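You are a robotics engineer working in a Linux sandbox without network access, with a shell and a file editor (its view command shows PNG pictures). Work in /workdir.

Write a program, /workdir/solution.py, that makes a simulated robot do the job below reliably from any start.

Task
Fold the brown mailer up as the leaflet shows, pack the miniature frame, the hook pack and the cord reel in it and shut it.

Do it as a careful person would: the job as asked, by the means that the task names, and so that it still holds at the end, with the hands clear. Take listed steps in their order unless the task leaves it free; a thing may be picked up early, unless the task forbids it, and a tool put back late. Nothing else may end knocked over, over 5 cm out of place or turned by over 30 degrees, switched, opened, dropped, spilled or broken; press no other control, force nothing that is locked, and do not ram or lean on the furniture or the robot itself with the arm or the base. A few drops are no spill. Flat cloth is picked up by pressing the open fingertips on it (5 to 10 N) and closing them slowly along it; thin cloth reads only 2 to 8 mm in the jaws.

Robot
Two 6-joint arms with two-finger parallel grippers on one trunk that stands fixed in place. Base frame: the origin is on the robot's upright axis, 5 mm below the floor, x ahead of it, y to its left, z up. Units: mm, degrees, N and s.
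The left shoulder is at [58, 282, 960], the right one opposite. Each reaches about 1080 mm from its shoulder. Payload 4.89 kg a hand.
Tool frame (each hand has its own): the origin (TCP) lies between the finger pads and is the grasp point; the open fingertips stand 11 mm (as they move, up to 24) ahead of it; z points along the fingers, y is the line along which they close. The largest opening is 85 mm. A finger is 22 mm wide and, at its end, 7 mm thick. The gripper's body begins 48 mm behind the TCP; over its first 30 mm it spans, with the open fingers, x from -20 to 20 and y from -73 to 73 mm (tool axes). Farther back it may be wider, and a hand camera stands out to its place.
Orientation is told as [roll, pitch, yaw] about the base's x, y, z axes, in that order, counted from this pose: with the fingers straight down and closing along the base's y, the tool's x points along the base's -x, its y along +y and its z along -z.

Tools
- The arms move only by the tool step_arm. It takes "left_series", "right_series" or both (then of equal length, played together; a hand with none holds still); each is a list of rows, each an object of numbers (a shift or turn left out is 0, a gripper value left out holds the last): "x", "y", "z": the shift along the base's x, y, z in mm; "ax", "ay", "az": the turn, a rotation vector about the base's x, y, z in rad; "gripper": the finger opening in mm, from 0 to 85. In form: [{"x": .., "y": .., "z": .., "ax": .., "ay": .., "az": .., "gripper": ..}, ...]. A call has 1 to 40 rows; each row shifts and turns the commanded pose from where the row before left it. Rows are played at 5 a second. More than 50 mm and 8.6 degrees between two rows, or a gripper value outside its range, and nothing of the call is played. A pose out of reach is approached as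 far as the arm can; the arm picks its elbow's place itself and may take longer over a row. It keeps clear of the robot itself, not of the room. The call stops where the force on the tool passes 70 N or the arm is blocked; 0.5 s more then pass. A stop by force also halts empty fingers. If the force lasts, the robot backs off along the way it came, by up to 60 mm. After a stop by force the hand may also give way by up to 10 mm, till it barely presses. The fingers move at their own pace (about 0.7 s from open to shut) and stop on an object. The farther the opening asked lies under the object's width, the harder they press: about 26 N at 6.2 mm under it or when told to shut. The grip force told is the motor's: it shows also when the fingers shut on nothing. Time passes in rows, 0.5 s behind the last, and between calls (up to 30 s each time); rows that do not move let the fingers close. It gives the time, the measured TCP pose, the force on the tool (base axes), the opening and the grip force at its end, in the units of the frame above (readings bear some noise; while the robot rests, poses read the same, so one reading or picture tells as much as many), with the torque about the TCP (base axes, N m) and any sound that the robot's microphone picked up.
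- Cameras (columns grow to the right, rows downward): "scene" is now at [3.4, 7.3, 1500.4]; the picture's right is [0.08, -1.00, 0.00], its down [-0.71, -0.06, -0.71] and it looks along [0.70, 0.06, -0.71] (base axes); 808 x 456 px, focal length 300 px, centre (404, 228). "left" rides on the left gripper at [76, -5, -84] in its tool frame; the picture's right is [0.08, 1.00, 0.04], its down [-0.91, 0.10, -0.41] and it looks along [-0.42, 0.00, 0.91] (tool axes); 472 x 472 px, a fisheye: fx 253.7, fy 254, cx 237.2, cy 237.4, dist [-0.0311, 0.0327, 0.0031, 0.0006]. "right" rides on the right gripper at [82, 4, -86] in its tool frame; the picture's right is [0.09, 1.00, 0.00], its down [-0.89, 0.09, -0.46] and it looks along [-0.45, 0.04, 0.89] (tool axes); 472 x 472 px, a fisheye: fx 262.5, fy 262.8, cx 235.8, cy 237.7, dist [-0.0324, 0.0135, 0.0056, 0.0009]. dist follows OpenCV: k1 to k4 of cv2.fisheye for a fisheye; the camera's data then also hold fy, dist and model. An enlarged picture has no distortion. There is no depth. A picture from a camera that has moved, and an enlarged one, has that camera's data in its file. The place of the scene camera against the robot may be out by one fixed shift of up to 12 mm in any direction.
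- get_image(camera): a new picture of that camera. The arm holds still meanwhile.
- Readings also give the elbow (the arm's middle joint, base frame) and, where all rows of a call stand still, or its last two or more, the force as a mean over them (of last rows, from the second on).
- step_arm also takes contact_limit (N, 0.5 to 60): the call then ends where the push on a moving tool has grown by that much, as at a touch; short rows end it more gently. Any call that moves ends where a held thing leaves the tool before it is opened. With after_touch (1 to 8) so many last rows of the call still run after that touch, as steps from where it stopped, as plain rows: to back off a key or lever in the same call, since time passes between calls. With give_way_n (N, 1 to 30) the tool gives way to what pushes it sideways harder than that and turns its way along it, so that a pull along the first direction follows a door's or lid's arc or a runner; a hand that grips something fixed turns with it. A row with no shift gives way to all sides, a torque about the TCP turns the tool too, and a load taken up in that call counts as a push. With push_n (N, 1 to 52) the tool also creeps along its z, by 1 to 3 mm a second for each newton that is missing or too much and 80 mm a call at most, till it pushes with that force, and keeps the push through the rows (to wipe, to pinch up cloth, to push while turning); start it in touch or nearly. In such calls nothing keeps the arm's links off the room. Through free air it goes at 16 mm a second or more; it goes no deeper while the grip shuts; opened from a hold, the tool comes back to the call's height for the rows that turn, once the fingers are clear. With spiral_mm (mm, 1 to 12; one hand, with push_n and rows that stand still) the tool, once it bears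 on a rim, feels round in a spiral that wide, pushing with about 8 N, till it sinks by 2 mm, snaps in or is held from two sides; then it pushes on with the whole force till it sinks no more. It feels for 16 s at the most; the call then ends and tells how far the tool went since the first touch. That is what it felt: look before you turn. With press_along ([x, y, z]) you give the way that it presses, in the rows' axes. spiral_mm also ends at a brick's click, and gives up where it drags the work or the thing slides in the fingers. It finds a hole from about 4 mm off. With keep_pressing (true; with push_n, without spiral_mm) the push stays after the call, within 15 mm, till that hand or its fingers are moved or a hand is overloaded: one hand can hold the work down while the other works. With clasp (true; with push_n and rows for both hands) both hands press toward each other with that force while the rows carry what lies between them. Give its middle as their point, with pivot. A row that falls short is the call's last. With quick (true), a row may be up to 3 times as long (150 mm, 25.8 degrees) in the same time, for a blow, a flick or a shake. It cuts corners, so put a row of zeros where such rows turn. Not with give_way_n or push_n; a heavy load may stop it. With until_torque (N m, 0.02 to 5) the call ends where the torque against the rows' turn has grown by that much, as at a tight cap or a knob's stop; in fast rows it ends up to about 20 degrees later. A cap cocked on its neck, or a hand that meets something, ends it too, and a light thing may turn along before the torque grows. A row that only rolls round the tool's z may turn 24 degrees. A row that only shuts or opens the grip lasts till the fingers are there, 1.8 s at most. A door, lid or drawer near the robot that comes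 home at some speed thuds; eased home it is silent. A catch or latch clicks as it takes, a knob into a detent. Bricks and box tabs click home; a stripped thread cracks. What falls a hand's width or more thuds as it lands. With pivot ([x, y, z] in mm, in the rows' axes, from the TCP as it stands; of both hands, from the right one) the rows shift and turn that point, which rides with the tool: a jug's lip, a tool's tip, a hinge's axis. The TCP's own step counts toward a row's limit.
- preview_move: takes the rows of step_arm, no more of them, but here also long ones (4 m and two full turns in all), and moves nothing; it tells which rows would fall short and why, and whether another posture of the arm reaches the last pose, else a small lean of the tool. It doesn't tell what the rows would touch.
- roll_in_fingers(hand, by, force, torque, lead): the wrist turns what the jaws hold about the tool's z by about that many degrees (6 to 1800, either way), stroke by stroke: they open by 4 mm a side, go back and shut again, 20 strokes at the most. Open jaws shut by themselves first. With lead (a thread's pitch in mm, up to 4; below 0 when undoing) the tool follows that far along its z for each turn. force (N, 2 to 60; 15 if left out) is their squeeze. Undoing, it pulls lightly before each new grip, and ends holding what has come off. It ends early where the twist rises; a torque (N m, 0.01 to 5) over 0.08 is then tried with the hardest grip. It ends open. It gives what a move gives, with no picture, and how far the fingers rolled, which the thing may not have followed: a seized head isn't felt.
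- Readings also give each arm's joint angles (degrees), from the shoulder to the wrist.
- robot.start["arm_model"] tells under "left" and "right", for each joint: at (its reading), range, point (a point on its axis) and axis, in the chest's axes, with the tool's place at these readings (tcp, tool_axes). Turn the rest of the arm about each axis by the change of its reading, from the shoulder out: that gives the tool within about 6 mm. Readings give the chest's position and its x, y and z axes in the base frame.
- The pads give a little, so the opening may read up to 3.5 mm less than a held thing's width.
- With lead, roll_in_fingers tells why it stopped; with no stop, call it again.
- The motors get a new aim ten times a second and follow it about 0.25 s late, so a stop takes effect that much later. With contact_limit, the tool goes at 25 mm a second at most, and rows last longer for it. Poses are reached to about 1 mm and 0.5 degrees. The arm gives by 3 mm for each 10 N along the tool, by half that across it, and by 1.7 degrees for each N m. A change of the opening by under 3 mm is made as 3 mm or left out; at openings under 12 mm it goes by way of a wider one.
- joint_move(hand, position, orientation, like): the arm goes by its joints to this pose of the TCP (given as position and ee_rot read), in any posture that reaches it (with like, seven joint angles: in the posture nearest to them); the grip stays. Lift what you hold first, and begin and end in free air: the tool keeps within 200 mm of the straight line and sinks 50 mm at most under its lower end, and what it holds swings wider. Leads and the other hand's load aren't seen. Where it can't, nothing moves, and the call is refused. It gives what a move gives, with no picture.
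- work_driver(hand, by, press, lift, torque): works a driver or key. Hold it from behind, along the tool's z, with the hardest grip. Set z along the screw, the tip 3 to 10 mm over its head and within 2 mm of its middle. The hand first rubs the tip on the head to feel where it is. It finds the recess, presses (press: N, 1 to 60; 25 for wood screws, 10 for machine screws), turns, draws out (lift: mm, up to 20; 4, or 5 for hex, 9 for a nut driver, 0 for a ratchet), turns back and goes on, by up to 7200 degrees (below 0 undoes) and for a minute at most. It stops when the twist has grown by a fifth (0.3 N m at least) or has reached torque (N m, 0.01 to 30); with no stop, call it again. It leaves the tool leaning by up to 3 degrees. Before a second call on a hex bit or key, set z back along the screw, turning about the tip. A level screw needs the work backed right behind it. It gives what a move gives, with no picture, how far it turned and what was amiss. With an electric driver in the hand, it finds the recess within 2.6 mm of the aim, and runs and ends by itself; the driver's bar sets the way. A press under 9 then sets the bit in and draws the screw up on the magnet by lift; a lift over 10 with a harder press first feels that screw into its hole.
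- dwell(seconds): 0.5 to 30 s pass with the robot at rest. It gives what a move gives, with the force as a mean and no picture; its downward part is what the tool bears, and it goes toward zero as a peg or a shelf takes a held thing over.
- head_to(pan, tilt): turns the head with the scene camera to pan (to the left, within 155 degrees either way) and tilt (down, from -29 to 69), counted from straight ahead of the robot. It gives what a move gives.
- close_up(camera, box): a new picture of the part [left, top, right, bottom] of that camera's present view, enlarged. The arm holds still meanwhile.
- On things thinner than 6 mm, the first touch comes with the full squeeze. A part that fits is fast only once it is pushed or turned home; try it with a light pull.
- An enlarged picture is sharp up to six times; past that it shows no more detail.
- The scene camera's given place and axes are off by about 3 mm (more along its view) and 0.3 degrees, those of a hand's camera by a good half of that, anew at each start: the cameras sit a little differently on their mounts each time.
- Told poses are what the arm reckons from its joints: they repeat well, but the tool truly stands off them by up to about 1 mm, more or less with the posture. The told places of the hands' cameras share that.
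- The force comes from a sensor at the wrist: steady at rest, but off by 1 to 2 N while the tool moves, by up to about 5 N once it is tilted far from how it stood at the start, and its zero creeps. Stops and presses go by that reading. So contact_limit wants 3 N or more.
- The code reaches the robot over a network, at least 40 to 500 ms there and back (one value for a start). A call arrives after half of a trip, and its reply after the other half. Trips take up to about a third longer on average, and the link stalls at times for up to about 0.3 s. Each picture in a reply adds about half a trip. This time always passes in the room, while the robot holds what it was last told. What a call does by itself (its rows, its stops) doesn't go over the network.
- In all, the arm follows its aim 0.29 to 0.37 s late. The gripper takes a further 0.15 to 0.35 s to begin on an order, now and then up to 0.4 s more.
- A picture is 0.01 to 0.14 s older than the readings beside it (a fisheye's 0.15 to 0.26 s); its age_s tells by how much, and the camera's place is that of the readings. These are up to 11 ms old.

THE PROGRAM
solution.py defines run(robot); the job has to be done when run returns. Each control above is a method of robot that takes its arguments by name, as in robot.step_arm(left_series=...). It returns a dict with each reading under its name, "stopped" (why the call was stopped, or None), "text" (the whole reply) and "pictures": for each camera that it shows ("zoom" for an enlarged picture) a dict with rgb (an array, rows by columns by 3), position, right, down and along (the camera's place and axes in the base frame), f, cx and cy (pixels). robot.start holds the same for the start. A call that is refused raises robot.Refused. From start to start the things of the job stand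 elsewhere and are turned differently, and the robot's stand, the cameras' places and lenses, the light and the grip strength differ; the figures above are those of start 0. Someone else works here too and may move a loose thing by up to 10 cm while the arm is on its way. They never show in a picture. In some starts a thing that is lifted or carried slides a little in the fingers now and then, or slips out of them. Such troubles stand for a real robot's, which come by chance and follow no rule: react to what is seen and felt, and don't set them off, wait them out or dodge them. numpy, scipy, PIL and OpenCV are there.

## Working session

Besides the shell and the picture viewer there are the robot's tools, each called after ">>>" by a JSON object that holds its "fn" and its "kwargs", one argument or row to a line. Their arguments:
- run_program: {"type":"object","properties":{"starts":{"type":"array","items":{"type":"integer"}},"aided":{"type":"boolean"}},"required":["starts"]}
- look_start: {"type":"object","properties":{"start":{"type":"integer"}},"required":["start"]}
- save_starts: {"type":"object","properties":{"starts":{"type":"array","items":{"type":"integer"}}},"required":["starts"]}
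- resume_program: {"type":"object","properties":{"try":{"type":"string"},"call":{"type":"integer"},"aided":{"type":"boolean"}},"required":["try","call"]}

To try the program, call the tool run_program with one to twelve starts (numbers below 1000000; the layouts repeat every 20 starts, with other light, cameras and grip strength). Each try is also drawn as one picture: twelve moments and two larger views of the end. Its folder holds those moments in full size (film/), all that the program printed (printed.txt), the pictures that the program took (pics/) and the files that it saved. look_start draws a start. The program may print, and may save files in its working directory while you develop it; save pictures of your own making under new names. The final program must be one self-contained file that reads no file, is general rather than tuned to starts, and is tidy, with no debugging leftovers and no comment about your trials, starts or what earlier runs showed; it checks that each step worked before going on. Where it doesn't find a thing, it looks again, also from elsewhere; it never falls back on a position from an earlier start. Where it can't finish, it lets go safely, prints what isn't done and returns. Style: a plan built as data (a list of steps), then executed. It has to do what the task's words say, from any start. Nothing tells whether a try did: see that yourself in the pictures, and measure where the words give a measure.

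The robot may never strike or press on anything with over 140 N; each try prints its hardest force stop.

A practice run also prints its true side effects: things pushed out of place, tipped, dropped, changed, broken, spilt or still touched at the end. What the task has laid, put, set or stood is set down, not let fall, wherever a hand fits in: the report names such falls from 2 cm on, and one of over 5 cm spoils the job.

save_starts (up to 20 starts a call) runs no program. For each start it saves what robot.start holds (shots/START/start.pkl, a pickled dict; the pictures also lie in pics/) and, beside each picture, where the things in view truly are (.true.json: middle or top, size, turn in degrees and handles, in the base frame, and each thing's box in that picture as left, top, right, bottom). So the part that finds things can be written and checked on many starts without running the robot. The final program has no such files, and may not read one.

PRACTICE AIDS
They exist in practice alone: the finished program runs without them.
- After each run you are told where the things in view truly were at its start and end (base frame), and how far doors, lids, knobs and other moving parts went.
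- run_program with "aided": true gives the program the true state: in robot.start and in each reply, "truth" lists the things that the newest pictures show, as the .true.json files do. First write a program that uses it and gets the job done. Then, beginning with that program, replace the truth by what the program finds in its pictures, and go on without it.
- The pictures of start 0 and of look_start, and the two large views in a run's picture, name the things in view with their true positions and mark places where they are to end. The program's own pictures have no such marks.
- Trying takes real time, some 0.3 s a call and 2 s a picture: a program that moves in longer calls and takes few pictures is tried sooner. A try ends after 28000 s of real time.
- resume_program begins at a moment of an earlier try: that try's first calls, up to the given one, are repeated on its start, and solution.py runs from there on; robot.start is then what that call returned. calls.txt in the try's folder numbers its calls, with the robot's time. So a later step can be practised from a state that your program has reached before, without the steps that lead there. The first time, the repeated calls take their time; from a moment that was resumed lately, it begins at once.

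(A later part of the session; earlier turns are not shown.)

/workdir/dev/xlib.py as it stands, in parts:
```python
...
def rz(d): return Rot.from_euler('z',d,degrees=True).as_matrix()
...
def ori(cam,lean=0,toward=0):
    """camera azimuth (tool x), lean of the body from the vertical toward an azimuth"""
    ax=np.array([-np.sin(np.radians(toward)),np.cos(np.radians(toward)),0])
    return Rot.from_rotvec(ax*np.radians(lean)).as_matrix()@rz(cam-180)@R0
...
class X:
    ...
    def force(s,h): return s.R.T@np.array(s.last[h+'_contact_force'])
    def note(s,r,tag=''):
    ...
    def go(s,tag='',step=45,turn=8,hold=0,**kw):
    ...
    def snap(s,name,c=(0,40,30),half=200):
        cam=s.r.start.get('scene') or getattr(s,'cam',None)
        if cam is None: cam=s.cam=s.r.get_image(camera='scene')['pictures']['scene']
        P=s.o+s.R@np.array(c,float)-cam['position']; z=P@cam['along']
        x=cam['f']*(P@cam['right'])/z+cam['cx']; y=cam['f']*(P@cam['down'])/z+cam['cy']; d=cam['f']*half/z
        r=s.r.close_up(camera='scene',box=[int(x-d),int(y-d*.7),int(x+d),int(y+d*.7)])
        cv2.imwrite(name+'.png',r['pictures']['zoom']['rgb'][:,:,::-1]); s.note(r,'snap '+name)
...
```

>>> {"fn": "save_starts", "kwargs": {
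  "starts": [20,21,22,23,24,25,26,27,28,29,30,31,32,33,34,35,36,37,38,39]
}}

```text
shots/20: start.pkl, pics/000_scene.true.json, pics/000_right.true.json, pics/000_left.true.json
shots/21: start.pkl, pics/000_scene.true.json, pics/000_right.true.json, pics/000_left.true.json
shots/22: start.pkl, pics/000_scene.true.json, pics/000_right.true.json, pics/000_left.true.json
shots/23: start.pkl, pics/000_scene.true.json, pics/000_right.true.json, pics/000_left.true.json
shots/24: start.pkl, pics/000_scene.true.json, pics/000_right.true.json, pics/000_left.true.json
shots/25: start.pkl, pics/000_scene.true.json, pics/000_right.true.json, pics/000_left.true.json
shots/26: start.pkl, pics/000_scene.true.json, pics/000_right.true.json, pics/000_left.true.json
shots/27: start.pkl, pics/000_scene.true.json, pics/000_right.true.json, pics/000_left.true.json
shots/28: start.pkl, pics/000_scene.true.json, pics/000_right.true.json, pics/000_left.true.json
shots/29: start.pkl, pics/000_scene.true.json, pics/000_right.true.json, pics/000_left.true.json
shots/30: start.pkl, pics/000_scene.true.json, pics/000_right.true.json, pics/000_left.true.json
shots/31: start.pkl, pics/000_scene.true.json, pics/000_right.true.json, pics/000_left.true.json
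shots/32: start.pkl, pics/000_scene.true.json, pics/000_right.true.json, pics/000_left.true.json
shots/33: start.pkl, pics/000_scene.true.json, pics/000_right.true.json, pics/000_left.true.json
shots/34: start.pkl, pics/000_scene.true.json, pics/000_right.true.json, pics/000_left.true.json
shots/35: start.pkl, pics/000_scene.true.json, pics/000_right.true.json, pics/000_left.true.json
shots/36: start.pkl, pics/000_scene.true.json, pics/000_right.true.json, pics/000_left.true.json
shots/37: start.pkl, pics/000_scene.true.json, pics/000_right.true.json, pics/000_left.true.json
shots/38: start.pkl, pics/000_scene.true.json, pics/000_right.true.json, pics/000_left.true.json
shots/39: start.pkl, pics/000_scene.true.json, pics/000_right.true.json, pics/000_left.true.json
```

```bash
cd /workdir
python3 -c "
import json,glob,pickle
def get(s):
    T={}
    for f in glob.glob(f'shots/{s}/pics/*.true.json'):
        for t in json.load(open(f))['things']: T[t['name']]=t
    return ' '.join(f\"{n[:4]}{[int(a) for a in T[n]['centre']]}{int(T[n]['yaw'])},{int(T[n]['size'][0])}\" for n in ('brown mailer','miniature frame','hook pack','cord reel','box frame') if n in T).replace(', ',',')
for s in (0,4,7,10,11,17): print(s,get(s)); print(s+20,get(s+20))
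for s in range(20,40): print(get(s).split(' ')[0],end=' ')
"
cat > dev/orthos.py <<'EOF'
import json,glob,pickle,numpy as np,cv2,sys
tiles=[]
for s in map(int,sys.argv[1:]):
    T={}
    for f in glob.glob(f'shots/{s}/pics/*.true.json'):
        for t in json.load(open(f))['things']: T[t['name']]=t
    p=pickle.load(open(f'shots/{s}/start.pkl','rb'))['scene']; c=np.array(T['brown mailer']['centre'])
    X,Y=np.meshgrid(np.arange(520,-280,-2.5),np.arange(420,-530,-2.5),indexing='ij')
    P=c+np.stack([X,Y,0*X],-1)-p['position']; z=P@p['along']
    o=cv2.remap(p['rgb'][:,:,::-1].copy(),(p['f']*(P@p['right'])/z+p['cx']).astype('f4'),(p['f']*(P@p['down'])/z+p['cy']).astype('f4'),cv2.INTER_LINEAR)
    o=cv2.convertScaleAbs(o,alpha=1.3); cv2.putText(o,str(s),(3,16),0,0.6,(0,255,255),2); tiles.append(o)
cv2.imwrite('dev/m.png',np.vstack([np.hstack(tiles[i:i+5]) for i in range(0,len(tiles),5)]))
EOF
python3 dev/orthos.py $(seq 20 39)
```

```text
0 brow[646,-76,747]-53,176 mini[610,229,753]172,77 hook[958,-2,754]97,47 cord[869,109,755]-75,42
20 brow[646,-76,747]-53,176 mini[610,229,753]172,77 hook[958,-2,754]97,47 cord[869,109,755]-75,42
4 brow[530,-78,738]-40,176 mini[511,159,745]23,78 hook[887,-161,746]-60,47 cord[789,-192,746]148,42 box [822,-404,764]-7,235
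24 brow[530,-78,738]-40,176 mini[511,159,745]23,78 hook[887,-161,746]-60,47 cord[789,-192,746]148,42
7 brow[496,-116,736]-23,176 mini[490,167,743]166,70 hook[821,-62,743]78,50 cord[733,-113,743]136,42 box [802,-313,761]-46,242
27 brow[496,-116,736]-23,176 mini[490,167,743]166,70 hook[821,-62,743]78,50 cord[733,-113,743]136,42
10 brow[492,68,733]-128,176 mini[732,197,741]-119,71 hook[731,-125,741]54,50 cord[650,-210,741]144,41 box [503,-342,758]-112,234
30 brow[492,68,733]-128,176 mini[732,197,741]-119,71 hook[731,-125,741]54,50 cord[650,-210,741]144,41 box [503,-342,758]-112,234
11 brow[584,81,750]-12,176 mini[823,116,757]-125,75 hook[553,406,758]-145,46 cord[901,174,758]-48,38
31 brow[584,81,750]-12,176 mini[823,116,757]-125,75 hook[553,406,758]-145,46 cord[901,174,758]-48,38
17 brow[554,-61,743]-15,176 mini[495,229,750]-132,73 hook[837,-46,751]76,48 cord[778,-35,750]37,42
37 brow[554,-61,743]-15,176 mini[495,229,750]-132,73 hook[837,-46,751]76,48 cord[778,-35,750]37,42 box [832,-332,768]-42,230
brow[646,-76,747]-53,176 brow[544,87,748]-55,176 brow[530,49,751]-65,176 brow[584,-111,741]-58,176 brow[530,-78,738]-40,176 brow[736,-110,746]-36,176 brow[463,-121,734]-55,176 brow[496,-116,736]-23,176 brow[571,-232,737]-60,176 brow[493,-158,736]-40,176 brow[492,68,733]-128,176 brow[584,81,750]-12,176 brow[519,-98,739]-47,176 brow[557,41,748]-107,176 brow[568,-121,751]-71,176 brow[623,-192,742]-47,176 brow[412,44,737]-114,176 brow[554,-61,743]-15,176 brow[489,-182,750]-82,176 brow[553,-205,748]-30,176 Traceback (most recent call last):
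  File "/workdir/dev/orthos.py", line 7, in <module>
    p=pickle.load(open(f'shots/{s}/start.pkl','rb'))['scene']; c=np.array(T['brown mailer']['centre'])
      ~~~~~~~~~~~~~~~~~~~~~~~~~~~~~~~~~~~~~~~~~~~~~~^^^^^^^^^
KeyError: 'scene'
```

View /workdir/dev/m.png

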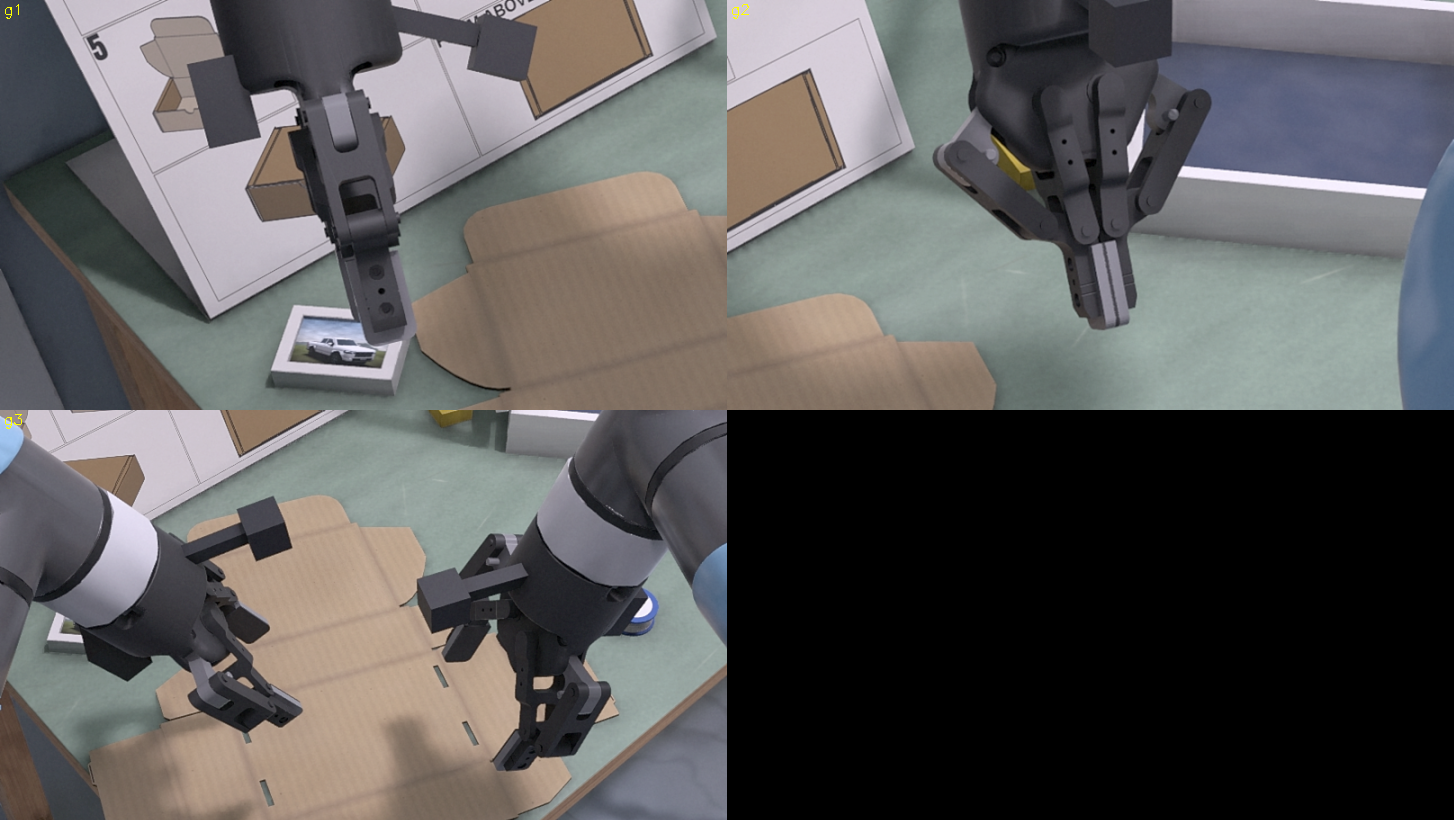

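```bash
cd /workdir && sed -i "s/'rb'))\['scene'\]/'rb'))['pictures']['scene']/" dev/orthos.py && sed -i "s/s.r.start.get('scene')/s.r.start.get('pictures',{}).get('scene')/" dev/xlib.py && python3 dev/orthos.py $(seq 20 39)
```

```text
(no output)
```

View /workdir/dev/m.png

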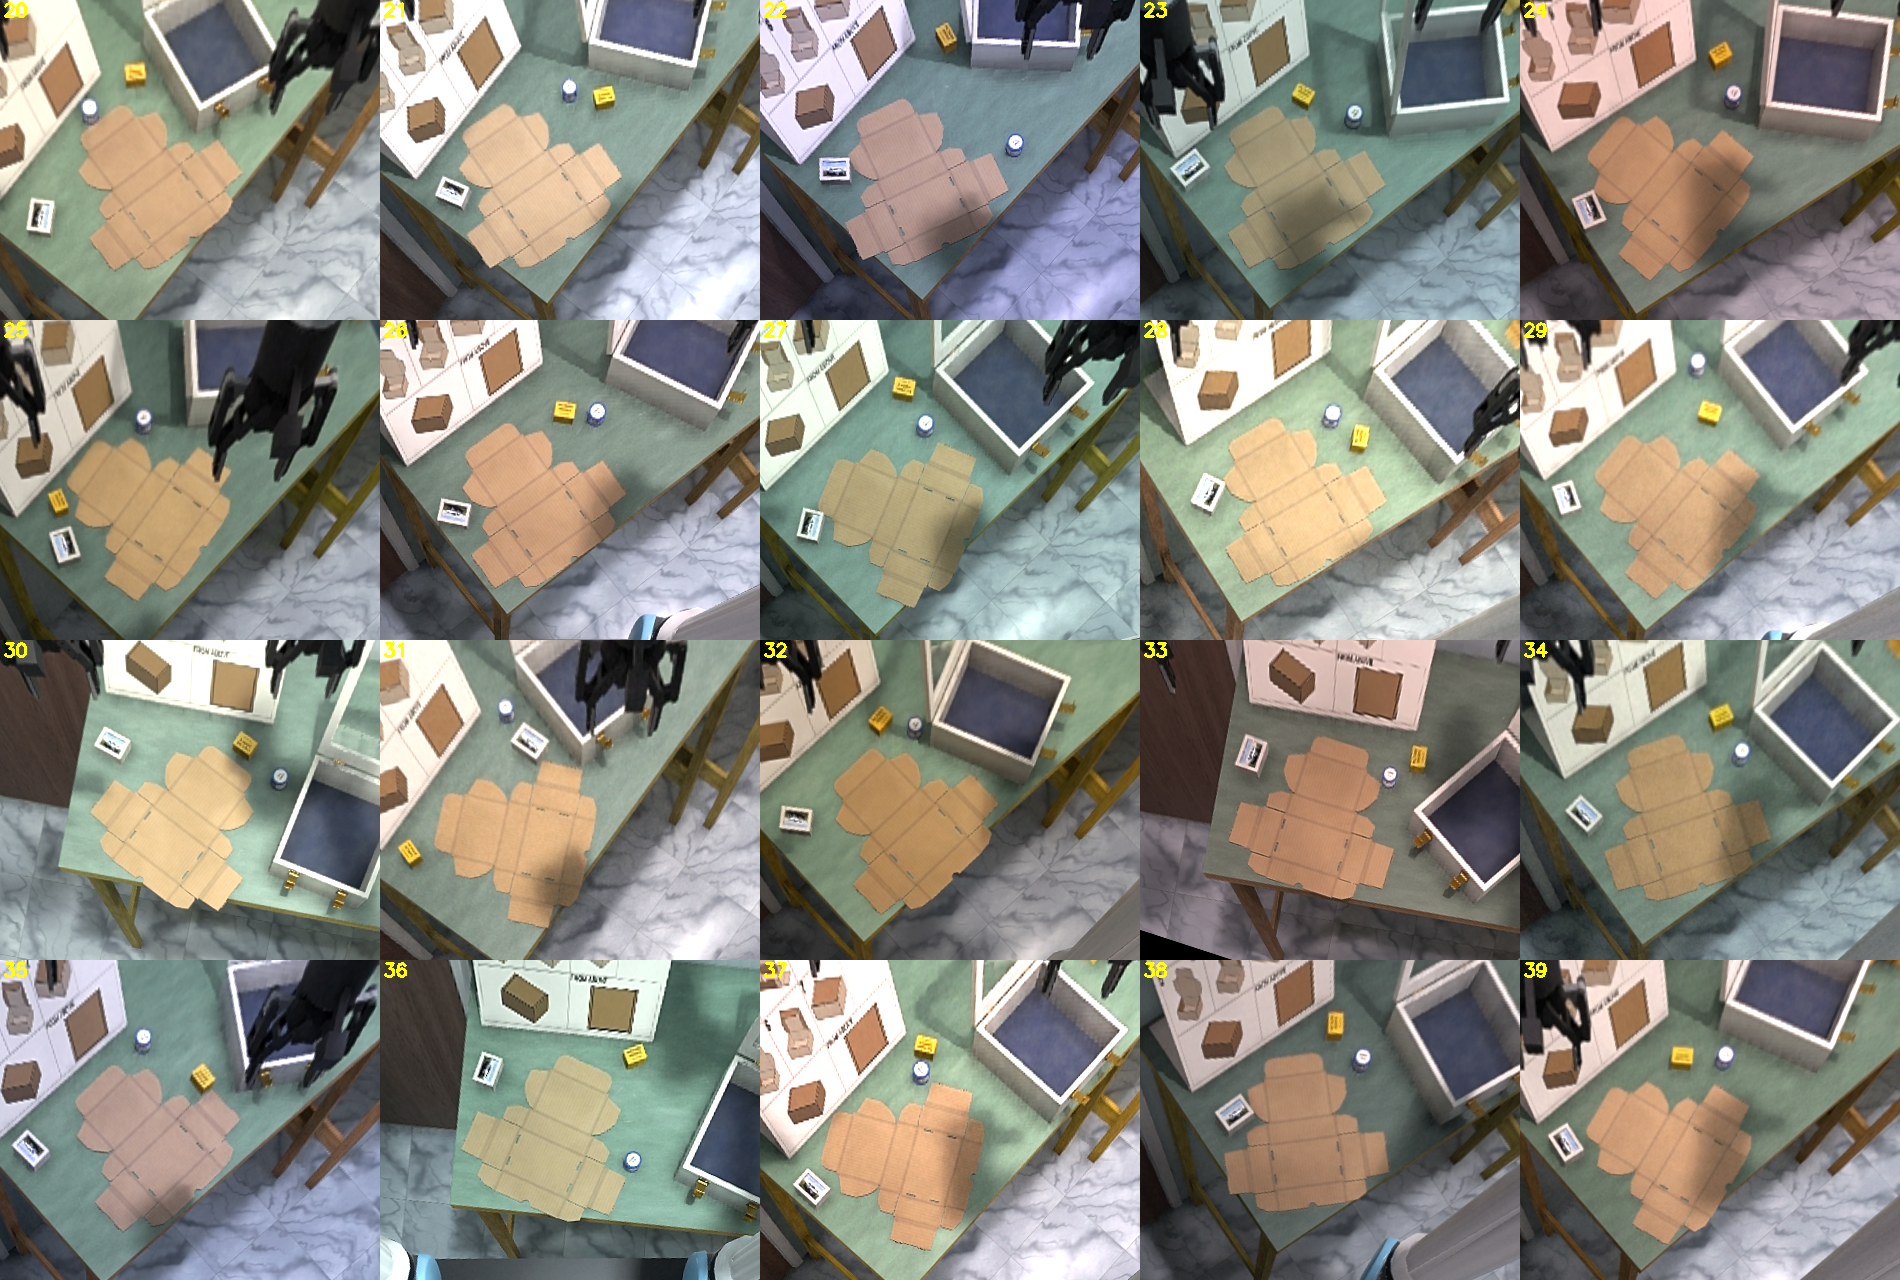

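```bash
cd /workdir && cat dev/xlib.py && cat dev/e1.py && cat dev/l.sh && cat dev/m.py && ls dev runs
```

```text
import numpy as np, pickle, cv2, time
from scipy.spatial.transform import Rotation as Rot
R0=np.diag([-1.,1,-1])
HANDS=('left','right')
LOG=open('log.txt','w')
def log(*a):
    print(*a,file=LOG); LOG.flush()
def rz(d): return Rot.from_euler('z',d,degrees=True).as_matrix()
def tip_len(w): return 11+np.sqrt(57.5**2-(w/2-5.5)**2)-44.0
def ori(cam,lean=0,toward=0):
    """camera azimuth (tool x), lean of the body from the vertical toward an azimuth"""
    ax=np.array([-np.sin(np.radians(toward)),np.cos(np.radians(toward)),0])
    return Rot.from_rotvec(ax*np.radians(lean)).as_matrix()@rz(cam-180)@R0
SHORT={'front wall':'F','back wall':'B','lid':'lid','tuck flap':'tuck','left front ear':'eLF','right front ear':'eRF','left back ear':'eLB','right back ear':'eRB','left outer wall':'oL','right outer wall':'oR','left wall top':'tL','right wall top':'tR','left inner wall':'iL','right inner wall':'iR','left lid wing':'wL','right lid wing':'wR'}
class X:
    def __init__(s,robot,frame=None):
        s.r=robot; s.last=dict(robot.start); s.cmd={}; s.grip={}; s.n=0
        if 'left_position' not in s.last: s.last.update(robot.dwell(seconds=0.5))
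        for h in HANDS: s.sync(h); s.grip[h]=s.last[h+'_width'] if s.last[h+'_width']>1.5 else 0
        s.truth={t['name']:t for t in robot.start.get('truth') or []}
        if frame is None: s.true_frame()
        else: s.o=np.array(frame[:3],float); s.R=rz(frame[3])
    def true_frame(s):
        m=s.truth['brown mailer']; s.o=np.array(m['centre'],float); s.o[2]=m['foot_top_z'][0]; s.R=rz(m['yaw'])
    def meas(s,h):
        return np.array(s.last[h+'_position'],float),Rot.from_euler('xyz',s.last[h+'_ee_rot'],degrees=True).as_matrix()@R0
    def sync(s,h): s.cmd[h]=s.meas(h)
    def tip(s,h,cmd=False):
        p,R=s.cmd[h] if cmd else s.meas(h)
        return s.R.T@(p+R[:,2]*tip_len(s.grip[h] if cmd else s.last[h+'_width'])-s.o)
    def force(s,h): return s.R.T@np.array(s.last[h+'_contact_force'])
    def note(s,r,tag=''):
        s.last.update(r); s.n+=1
        t={t['name']:t for t in r.get('truth') or []}; s.truth.update(t)
        ang=' '.join(f"{v}={t['brown mailer '+k]['now']:.1f}" for k,v in SHORT.items() if 'brown mailer '+k in t)
        m=t.get('brown mailer')
        ms=f"box {np.round(s.R.T@(m['centre']-s.o))} {m['yaw']} {m['tilt']}" if m else ''
        f=lambda v:' '.join(f'{a:.1f}' for a in v)
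        extra=[l[:90] for l in r['text'].split('\n') if not l.startswith(('left_','right_','time_s','chest','head pan','left joints','right joints','taken')) and 'times; it' not in l]
        log(f"[{s.r._n}] {tag} L({f(s.tip('left'))}|{f(s.force('left'))}|{s.last['left_width']}) R({f(s.tip('right'))}|{f(s.force('right'))}|{s.last['right_width']}) {ang} {ms} {extra or ''}")
        return r
    def target(s,h,tip,R,g):
        Rb=s.R@R
        return s.o+s.R@np.array(tip,float)-Rb[:,2]*tip_len(g),Rb
    def go(s,tag='',step=45,turn=8,hold=0,**kw):
        paths={h:kw.pop(h) for h in HANDS if h in kw}
        paths={h:(v if isinstance(v,list) else [v]) for h,v in paths.items()}
        n=max(len(v) for v in paths.values())
        rows={h:[] for h in paths}; cur={h:s.cmd[h] for h in paths}
        for i in range(n):
            tg={}; k=1
            for h,v in paths.items():
                w=v[min(i,len(v)-1)]; g=w[2] if len(w)>2 else s.grip[h]
                p,R=s.target(h,w[0],w[1],g); rv=Rot.from_matrix(R@cur[h][1].T).as_rotvec()
                tg[h]=(p-cur[h][0],rv,g); cur[h]=(p,R)
                k=max(k,int(np.ceil(np.linalg.norm(tg[h][0])/step)),int(np.ceil(np.degrees(np.linalg.norm(rv))/turn)))
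            for h,(d,rv,g) in tg.items():
                for j in range(k):
                    row=dict(zip(('x','y','z','ax','ay','az'),map(float,np.r_[d,rv]/k)))
                    if g!=s.grip[h]: row['gripper']=float(g); s.grip[h]=g
                    rows[h].append(row)
        for h in rows: rows[h]+=[{'x':0.}]*hold
        N=len(next(iter(rows.values())))
        for a in range(0,N,40):
            r=s.r.step_arm(**{h+'_series':v[a:a+40] for h,v in rows.items()},**kw)
            s.note(r,tag)
            if r['stopped']: 
                for h in paths: s.sync(h)
                return r
        s.cmd.update(cur)
        if 'push_n' in kw or 'give_way_n' in kw:
            for h in paths: s.sync(h)
        return r
    def snap(s,name,c=(0,40,30),half=200):
        cam=s.r.start.get('pictures',{}).get('scene') or getattr(s,'cam',None)
        if cam is None: cam=s.cam=s.r.get_image(camera='scene')['pictures']['scene']
        P=s.o+s.R@np.array(c,float)-cam['position']; z=P@cam['along']
        x=cam['f']*(P@cam['right'])/z+cam['cx']; y=cam['f']*(P@cam['down'])/z+cam['cy']; d=cam['f']*half/z
        r=s.r.close_up(camera='scene',box=[int(x-d),int(y-d*.7),int(x+d),int(y+d*.7)])
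        cv2.imwrite(name+'.png',r['pictures']['zoom']['rgb'][:,:,::-1]); s.note(r,'snap '+name)
    def hand_pic(s,h,name):
        r=s.r.get_image(camera=h); cv2.imwrite(name+'.png',r['pictures'][h]['rgb'][:,:,::-1]); s.note(r,'pic '+name)
def ry(d): return Rot.from_euler('y',d,degrees=True).as_matrix()
def rx(d): return Rot.from_euler('x',d,degrees=True).as_matrix()
def run(robot):
    x=X(robot,[534,50,749,-63])
    W0=ori(180); A=W0.T@np.array([11,-42.5,0])
    def at(p,roll,lean,yaw):
        W=rx(lean)@ry(roll)@rz(yaw)@W0
        return (np.array(p)-W@A,W,85)
    def face(a,r=36): return at(np.array((45,-57.9-r*np.cos(np.radians(a)),1+r*np.sin(np.radians(a)))),25,20,0)
    def sweep(a,b): return [face(c) for c in np.linspace(a,b,5)[1:]]
    x.go('once',right=sweep(55,128)+sweep(128,55),step=25)
    for i in range(4): x.go('again',right=sweep(55,128)+sweep(128,55),step=25)
    x.go('half x4',right=sweep(55,128)+[face(113),face(98),face(113),face(128)]*4+sweep(128,55),step=25)
    for T in (5,20):
        x.go('in',right=sweep(55,128),step=25,hold=2)
        x.note(robot.dwell(seconds=T),f'dwell{T}')
        x.go('out',right=sweep(128,55),step=25)
    x.go('again x4',right=(sweep(55,128)+sweep(128,55))*4,step=25)
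    x.note(robot.dwell(seconds=10),f'dwell')
#!/bin/bash
cd /workdir; date +%T; d=$(ls -d runs/* | tail -1); sed -E 's/ [a-zA-Z]+=-?0\.[0-3]\b//g; s/the force on the tool changed by as much.*//' $d/log.txt
#!/usr/bin/env python3
"""montage: m.py [-c cols] [-s scale] files... -> dev/m.png (names relative to the last run allowed)"""
import sys,glob,os,cv2,numpy as np
a=sys.argv[1:]; cols=2; sc=1.0
while a and a[0] in('-c','-s'):
    if a[0]=='-c': cols=int(a[1])
    else: sc=float(a[1])
    a=a[2:]
last=sorted(glob.glob('/workdir/runs/*'))[-1]
fs=[]
for f in a: fs+=sorted(glob.glob(f)) or sorted(glob.glob(last+'/'+f+'.png'))
ims=[]
for f in fs:
    im=cv2.resize(cv2.imread(f),None,fx=sc,fy=sc,interpolation=cv2.INTER_AREA)
    im=(255*(im/255.)**0.75).astype('u1')
    cv2.putText(im,(os.path.basename(os.path.dirname(f))[-9:]+'/' if len(set(map(os.path.dirname,fs)))>1 else '')+os.path.basename(f)[:-4],(3,14),0,0.5,(0,255,255),1); ims.append(im)
h=max(i.shape[0] for i in ims); w=max(i.shape[1] for i in ims); cols=min(cols,len(ims))
W=np.zeros((h*((len(ims)+cols-1)//cols),w*cols,3),'u1')
for k,i in enumerate(ims): W[k//cols*h:k//cols*h+i.shape[0],k%cols*w:k%cols*w+i.shape[1]]=i
cv2.imwrite('/workdir/dev/m.png',W)
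dev:
e1.py
geom.py
l.sh
leaf.png
m.png
m.py
ortho.png
orthos.py
scenes0.png
scenes1.png
xlib.py

runs:
002_start16
003_start2
004_start2
005_start2
006_start2
007_start2
008_start2
009_start2
010_start2
011_start2
012_start2
013_start2
```

View /workdir/start0/pics/000_scene.png

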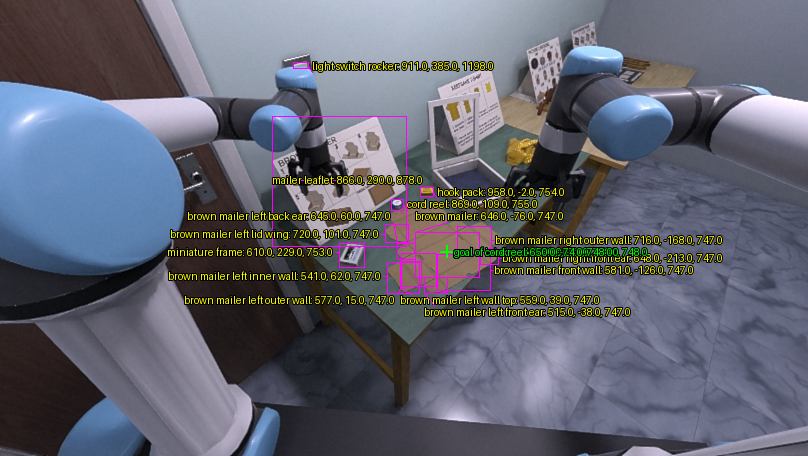

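View /workdir/dev/leaf.png

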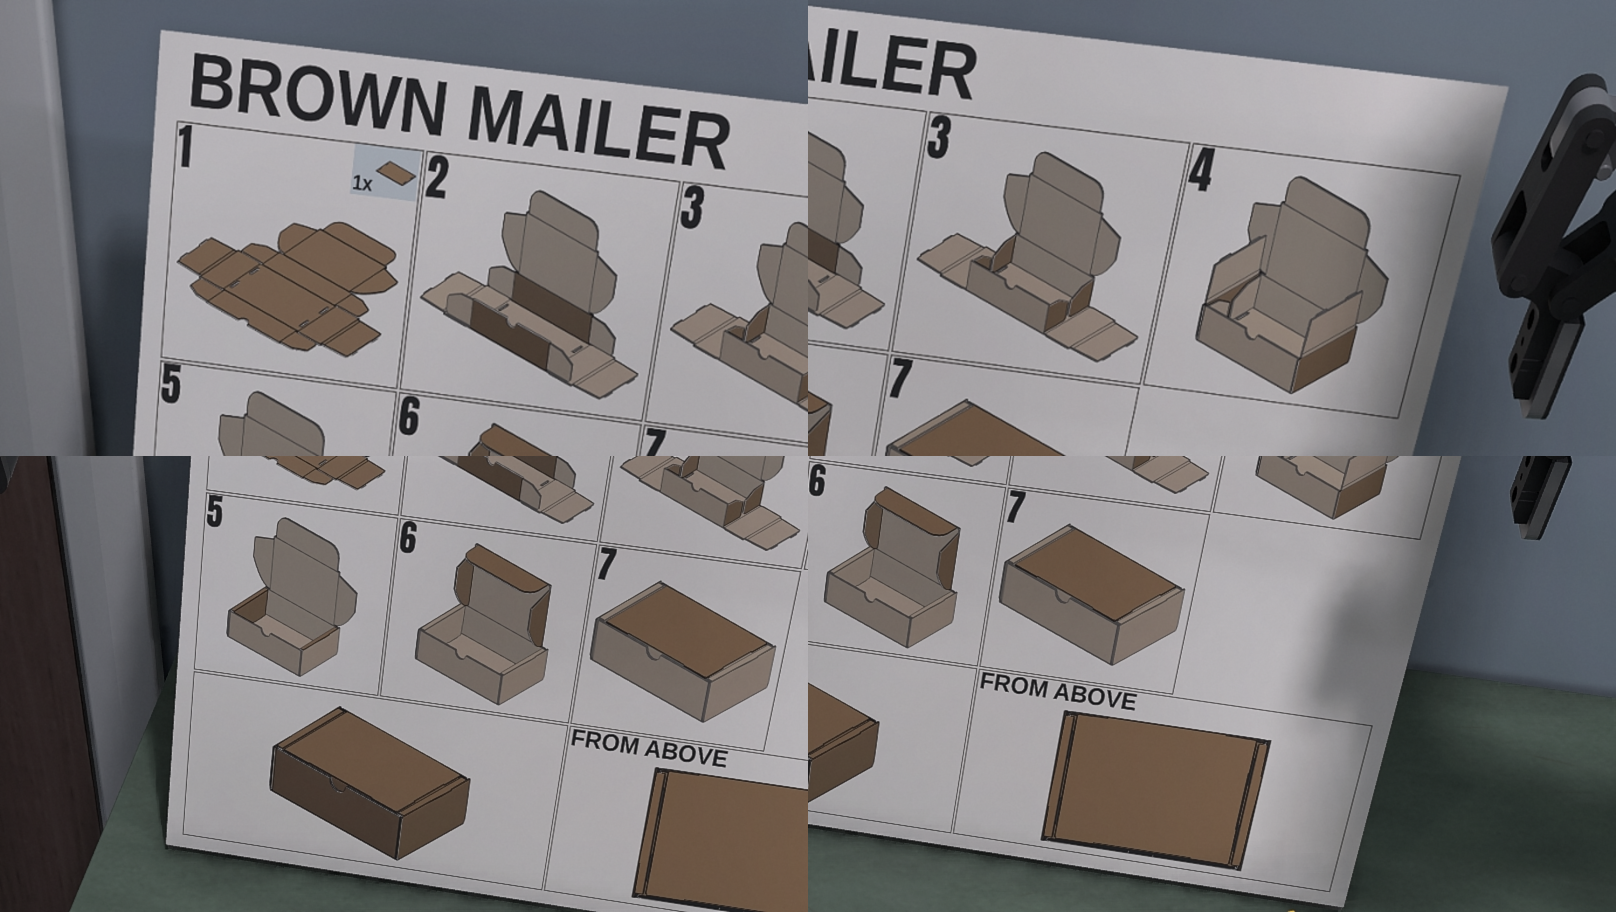

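```bash
cd /workdir && cat dev/geom.py dev/orthos.py; python3 -c "
import cv2; print(cv2.imread('dev/ortho.png').shape)"; ls shots/0 shots/0/pics; python3 -c "
import json; t=json.load(open('shots/2/pics/000_scene.true.json')); 
for a in (t if isinstance(t,list) else t.get('things',t)): print(a)"
```

```text
import json,glob,pickle,numpy as np,collections
acc=collections.defaultdict(list)
for s in range(20):
    T={}
    for f in glob.glob(f'shots/{s}/pics/*.true.json'):
        for t in json.load(open(f))['things']: T[t['name']]=t
    m=T['brown mailer']; a=np.radians(m['yaw']); R=np.array([[np.cos(a),-np.sin(a),0],[np.sin(a),np.cos(a),0],[0,0,1]]); c=np.array(m['centre'])
    for n,t in T.items():
        if n.startswith('brown mailer ') and 'pivot' in t:
            h=t.get('handles',[t['centre']])[0]
            acc[n].append(np.r_[R.T@(t['pivot']-c),R.T@(t['centre']-c),R.T@(h-c),R.T@t['axis']])
    print(s,m['yaw'],[(n[:9],np.round(R.T@(t['centre']-c))[:2].tolist(), t['yaw']-m['yaw']) for n,t in T.items() if 'centre' in t and 'yaw' in t and n!='brown mailer'])
for n,v in sorted(acc.items()): print(n,len(v),np.round(np.mean(v,0),1))
import json,glob,pickle,numpy as np,cv2,sys
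tiles=[]
for s in map(int,sys.argv[1:]):
    T={}
    for f in glob.glob(f'shots/{s}/pics/*.true.json'):
        for t in json.load(open(f))['things']: T[t['name']]=t
    p=pickle.load(open(f'shots/{s}/start.pkl','rb'))['pictures']['scene']; c=np.array(T['brown mailer']['centre'])
    X,Y=np.meshgrid(np.arange(520,-280,-2.5),np.arange(420,-530,-2.5),indexing='ij')
    P=c+np.stack([X,Y,0*X],-1)-p['position']; z=P@p['along']
    o=cv2.remap(p['rgb'][:,:,::-1].copy(),(p['f']*(P@p['right'])/z+p['cx']).astype('f4'),(p['f']*(P@p['down'])/z+p['cy']).astype('f4'),cv2.INTER_LINEAR)
    o=cv2.convertScaleAbs(o,alpha=1.3); cv2.putText(o,str(s),(3,16),0,0.6,(0,255,255),2); tiles.append(o)
cv2.imwrite('dev/m.png',np.vstack([np.hstack(tiles[i:i+5]) for i in range(0,len(tiles),5)]))
(1260, 1380, 3)
shots/0:
pics
start.pkl

shots/0/pics:
000_left.json
000_left.png
000_left.true.json
000_right.json
000_right.png
000_right.true.json
000_scene.json
000_scene.png
000_scene.true.json
{'name': 'brown mailer', 'centre': [530.0, 49.0, 751.0], 'size': [176.0, 113.0, 3.0], 'yaw': -65.0, 'tilt': 0, 'foot_top_z': [749.0, 752.0], 'box': [375, 235, 442, 280]}
{'name': 'miniature frame', 'centre': [613.0, 271.0, 757.0], 'size': [72.0, 53.0, 16.0], 'yaw': -90.0, 'tilt': 0, 'foot_top_z': [749.0, 765.0], 'box': [330, 221, 356, 237]}
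{'name': 'brown mailer inside', 'top': [534.0, 51.0, 752.0], 'size': [132.0, 86.0], 'yaw': -65.0}
{'name': 'hook pack', 'centre': [934.0, -1.0, 758.0], 'size': [47.0, 34.0, 17.0], 'yaw': -151.0, 'tilt': 0, 'foot_top_z': [749.0, 767.0], 'box': [424, 167, 437, 179]}
{'name': 'cord reel', 'centre': [673.0, -167.0, 758.0], 'size': [41.0, 41.0, 18.0], 'yaw': 129.0, 'tilt': 0, 'foot_top_z': [749.0, 767.0], 'box': [470, 219, 483, 232]}
{'name': 'light switch rocker', 'centre': [902.0, 379.0, 1202.0], 'handles': [[903.0, 380.0, 1182.0]], 'moves': 'turns', 'axis': [0.73, -0.68, 0.0], 'pivot': [903.0, 380.0, 1202.0], 'now': 7.0, 'shut_open': [-7.0, 7.0], 'box': [299, 33, 314, 58]}
{'name': 'brown mailer right inner wall', 'centre': [605.0, -109.0, 751.0], 'handles': [[612.0, -125.0, 751.0]], 'moves': 'turns', 'axis': [-0.9, -0.43, 0.0], 'pivot': [593.0, -85.0, 751.0], 'now': 0.0, 'shut_open': [90.0, 0.0], 'box': [445, 228, 474, 257]}
{'name': 'brown mailer right wall top', 'centre': [592.0, -82.0, 751.0], 'moves': 'turns', 'axis': [-0.9, -0.43, 0.0], 'pivot': [590.0, -79.0, 751.0], 'now': 0.0, 'shut_open': [90.0, 0.0], 'box': [443, 231, 459, 257]}
{'name': 'mailer leaflet', 'centre': [852.0, 287.0, 882.0], 'size': [420.0, 193.0, 265.0], 'yaw': -43.0, 'tilt': 0, 'foot_top_z': [749.0, 1015.0], 'box': [274, 94, 411, 224]}
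{'name': 'brown mailer right outer wall', 'centre': [579.0, -55.0, 751.0], 'moves': 'turns', 'axis': [-0.9, -0.43, 0.0], 'pivot': [568.0, -31.0, 751.0], 'now': -0.0, 'shut_open': [90.0, 0.0], 'box': [428, 231, 458, 263]}
{'name': 'brown mailer right back ear', 'centre': [651.0, -16.0, 751.0], 'handles': [[656.0, -35.0, 751.0]], 'moves': 'turns', 'axis': [-0.9, -0.43, 0.0], 'pivot': [642.0, 8.0, 751.0], 'now': 0.0, 'shut_open': [90.0, 0.0], 'box': [421, 223, 440, 235]}
{'name': 'brown mailer right front ear', 'centre': [503.0, -85.0, 751.0], 'handles': [[515.0, -101.0, 751.0]], 'moves': 'turns', 'axis': [-0.9, -0.43, 0.0], 'pivot': [491.0, -64.0, 751.0], 'now': -0.0, 'shut_open': [90.0, 0.0], 'box': [442, 259, 462, 277]}
{'name': 'brown mailer left lid wing', 'centre': [639.0, 206.0, 751.0], 'handles': [[643.0, 227.0, 751.0]], 'moves': 'turns', 'axis': [0.9, 0.43, 0.0], 'pivot': [645.0, 188.0, 751.0], 'now': 0.0, 'shut_open': [90.0, 0.0], 'box': [355, 215, 374, 237]}
{'name': 'brown mailer right lid wing', 'centre': [721.0, 32.0, 751.0], 'handles': [[739.0, 22.0, 751.0]], 'moves': 'turns', 'axis': [-0.9, -0.43, 0.0], 'pivot': [710.0, 49.0, 751.0], 'now': 0.0, 'shut_open': [90.0, 0.0], 'box': [408, 204, 425, 224]}
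{'name': 'brown mailer left back ear', 'centre': [557.0, 183.0, 751.0], 'handles': [[545.0, 199.0, 751.0]], 'moves': 'turns', 'axis': [0.9, 0.43, 0.0], 'pivot': [570.0, 161.0, 751.0], 'now': 0.0, 'shut_open': [90.0, 0.0], 'box': [357, 238, 376, 253]}
{'name': 'door lever', 'centre': [626.0, 685.0, 1030.0], 'handles': [[550.0, 649.0, 1031.0]], 'moves': 'turns', 'axis': [-0.68, -0.73, 0.0], 'pivot': [641.0, 644.0, 1029.0], 'now': -0.0, 'shut_open': [0.0, 40.0], 'box': [187, 142, 206, 164]}
```

```bash
cd /workdir
cat > dev/e1.py <<'E'
def ry(d): return Rot.from_euler('y',d,degrees=True).as_matrix()
def rx(d): return Rot.from_euler('x',d,degrees=True).as_matrix()
def run(robot):
    x=X(robot,[534,50,749,-63])
    W0=ori(180); A=W0.T@np.array([11,-42.5,0])
    def at(p,roll,lean,yaw):
        W=rx(lean)@ry(roll)@rz(yaw)@W0
        return (np.array(p)-W@A,W,85)
    def face(a,r=36): return at(np.array((45,-56.4-r*np.cos(np.radians(a))-1.5*np.sin(np.radians(a)),1+r*np.sin(np.radians(a))-1.5*np.cos(np.radians(a)))),25,20,0)
    def sweep(a,b): return [face(c) for c in np.linspace(a,b,5)[1:]]
    x.go('once',right=sweep(55,125),step=25,hold=2)
    for a in (130,135,140,145,150,155):
        r=x.go(f'a{a}',right=face(a),hold=3)
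        if np.linalg.norm(x.force('right'))>30: break
    x.snap('a')
    x.note(robot.dwell(seconds=5),'dwell')
    x.go('out',right=sweep(a,55),step=25)
    x.snap('b')
E
cat dev/xlib.py dev/e1.py > solution.py
```

```text
(no output)
```

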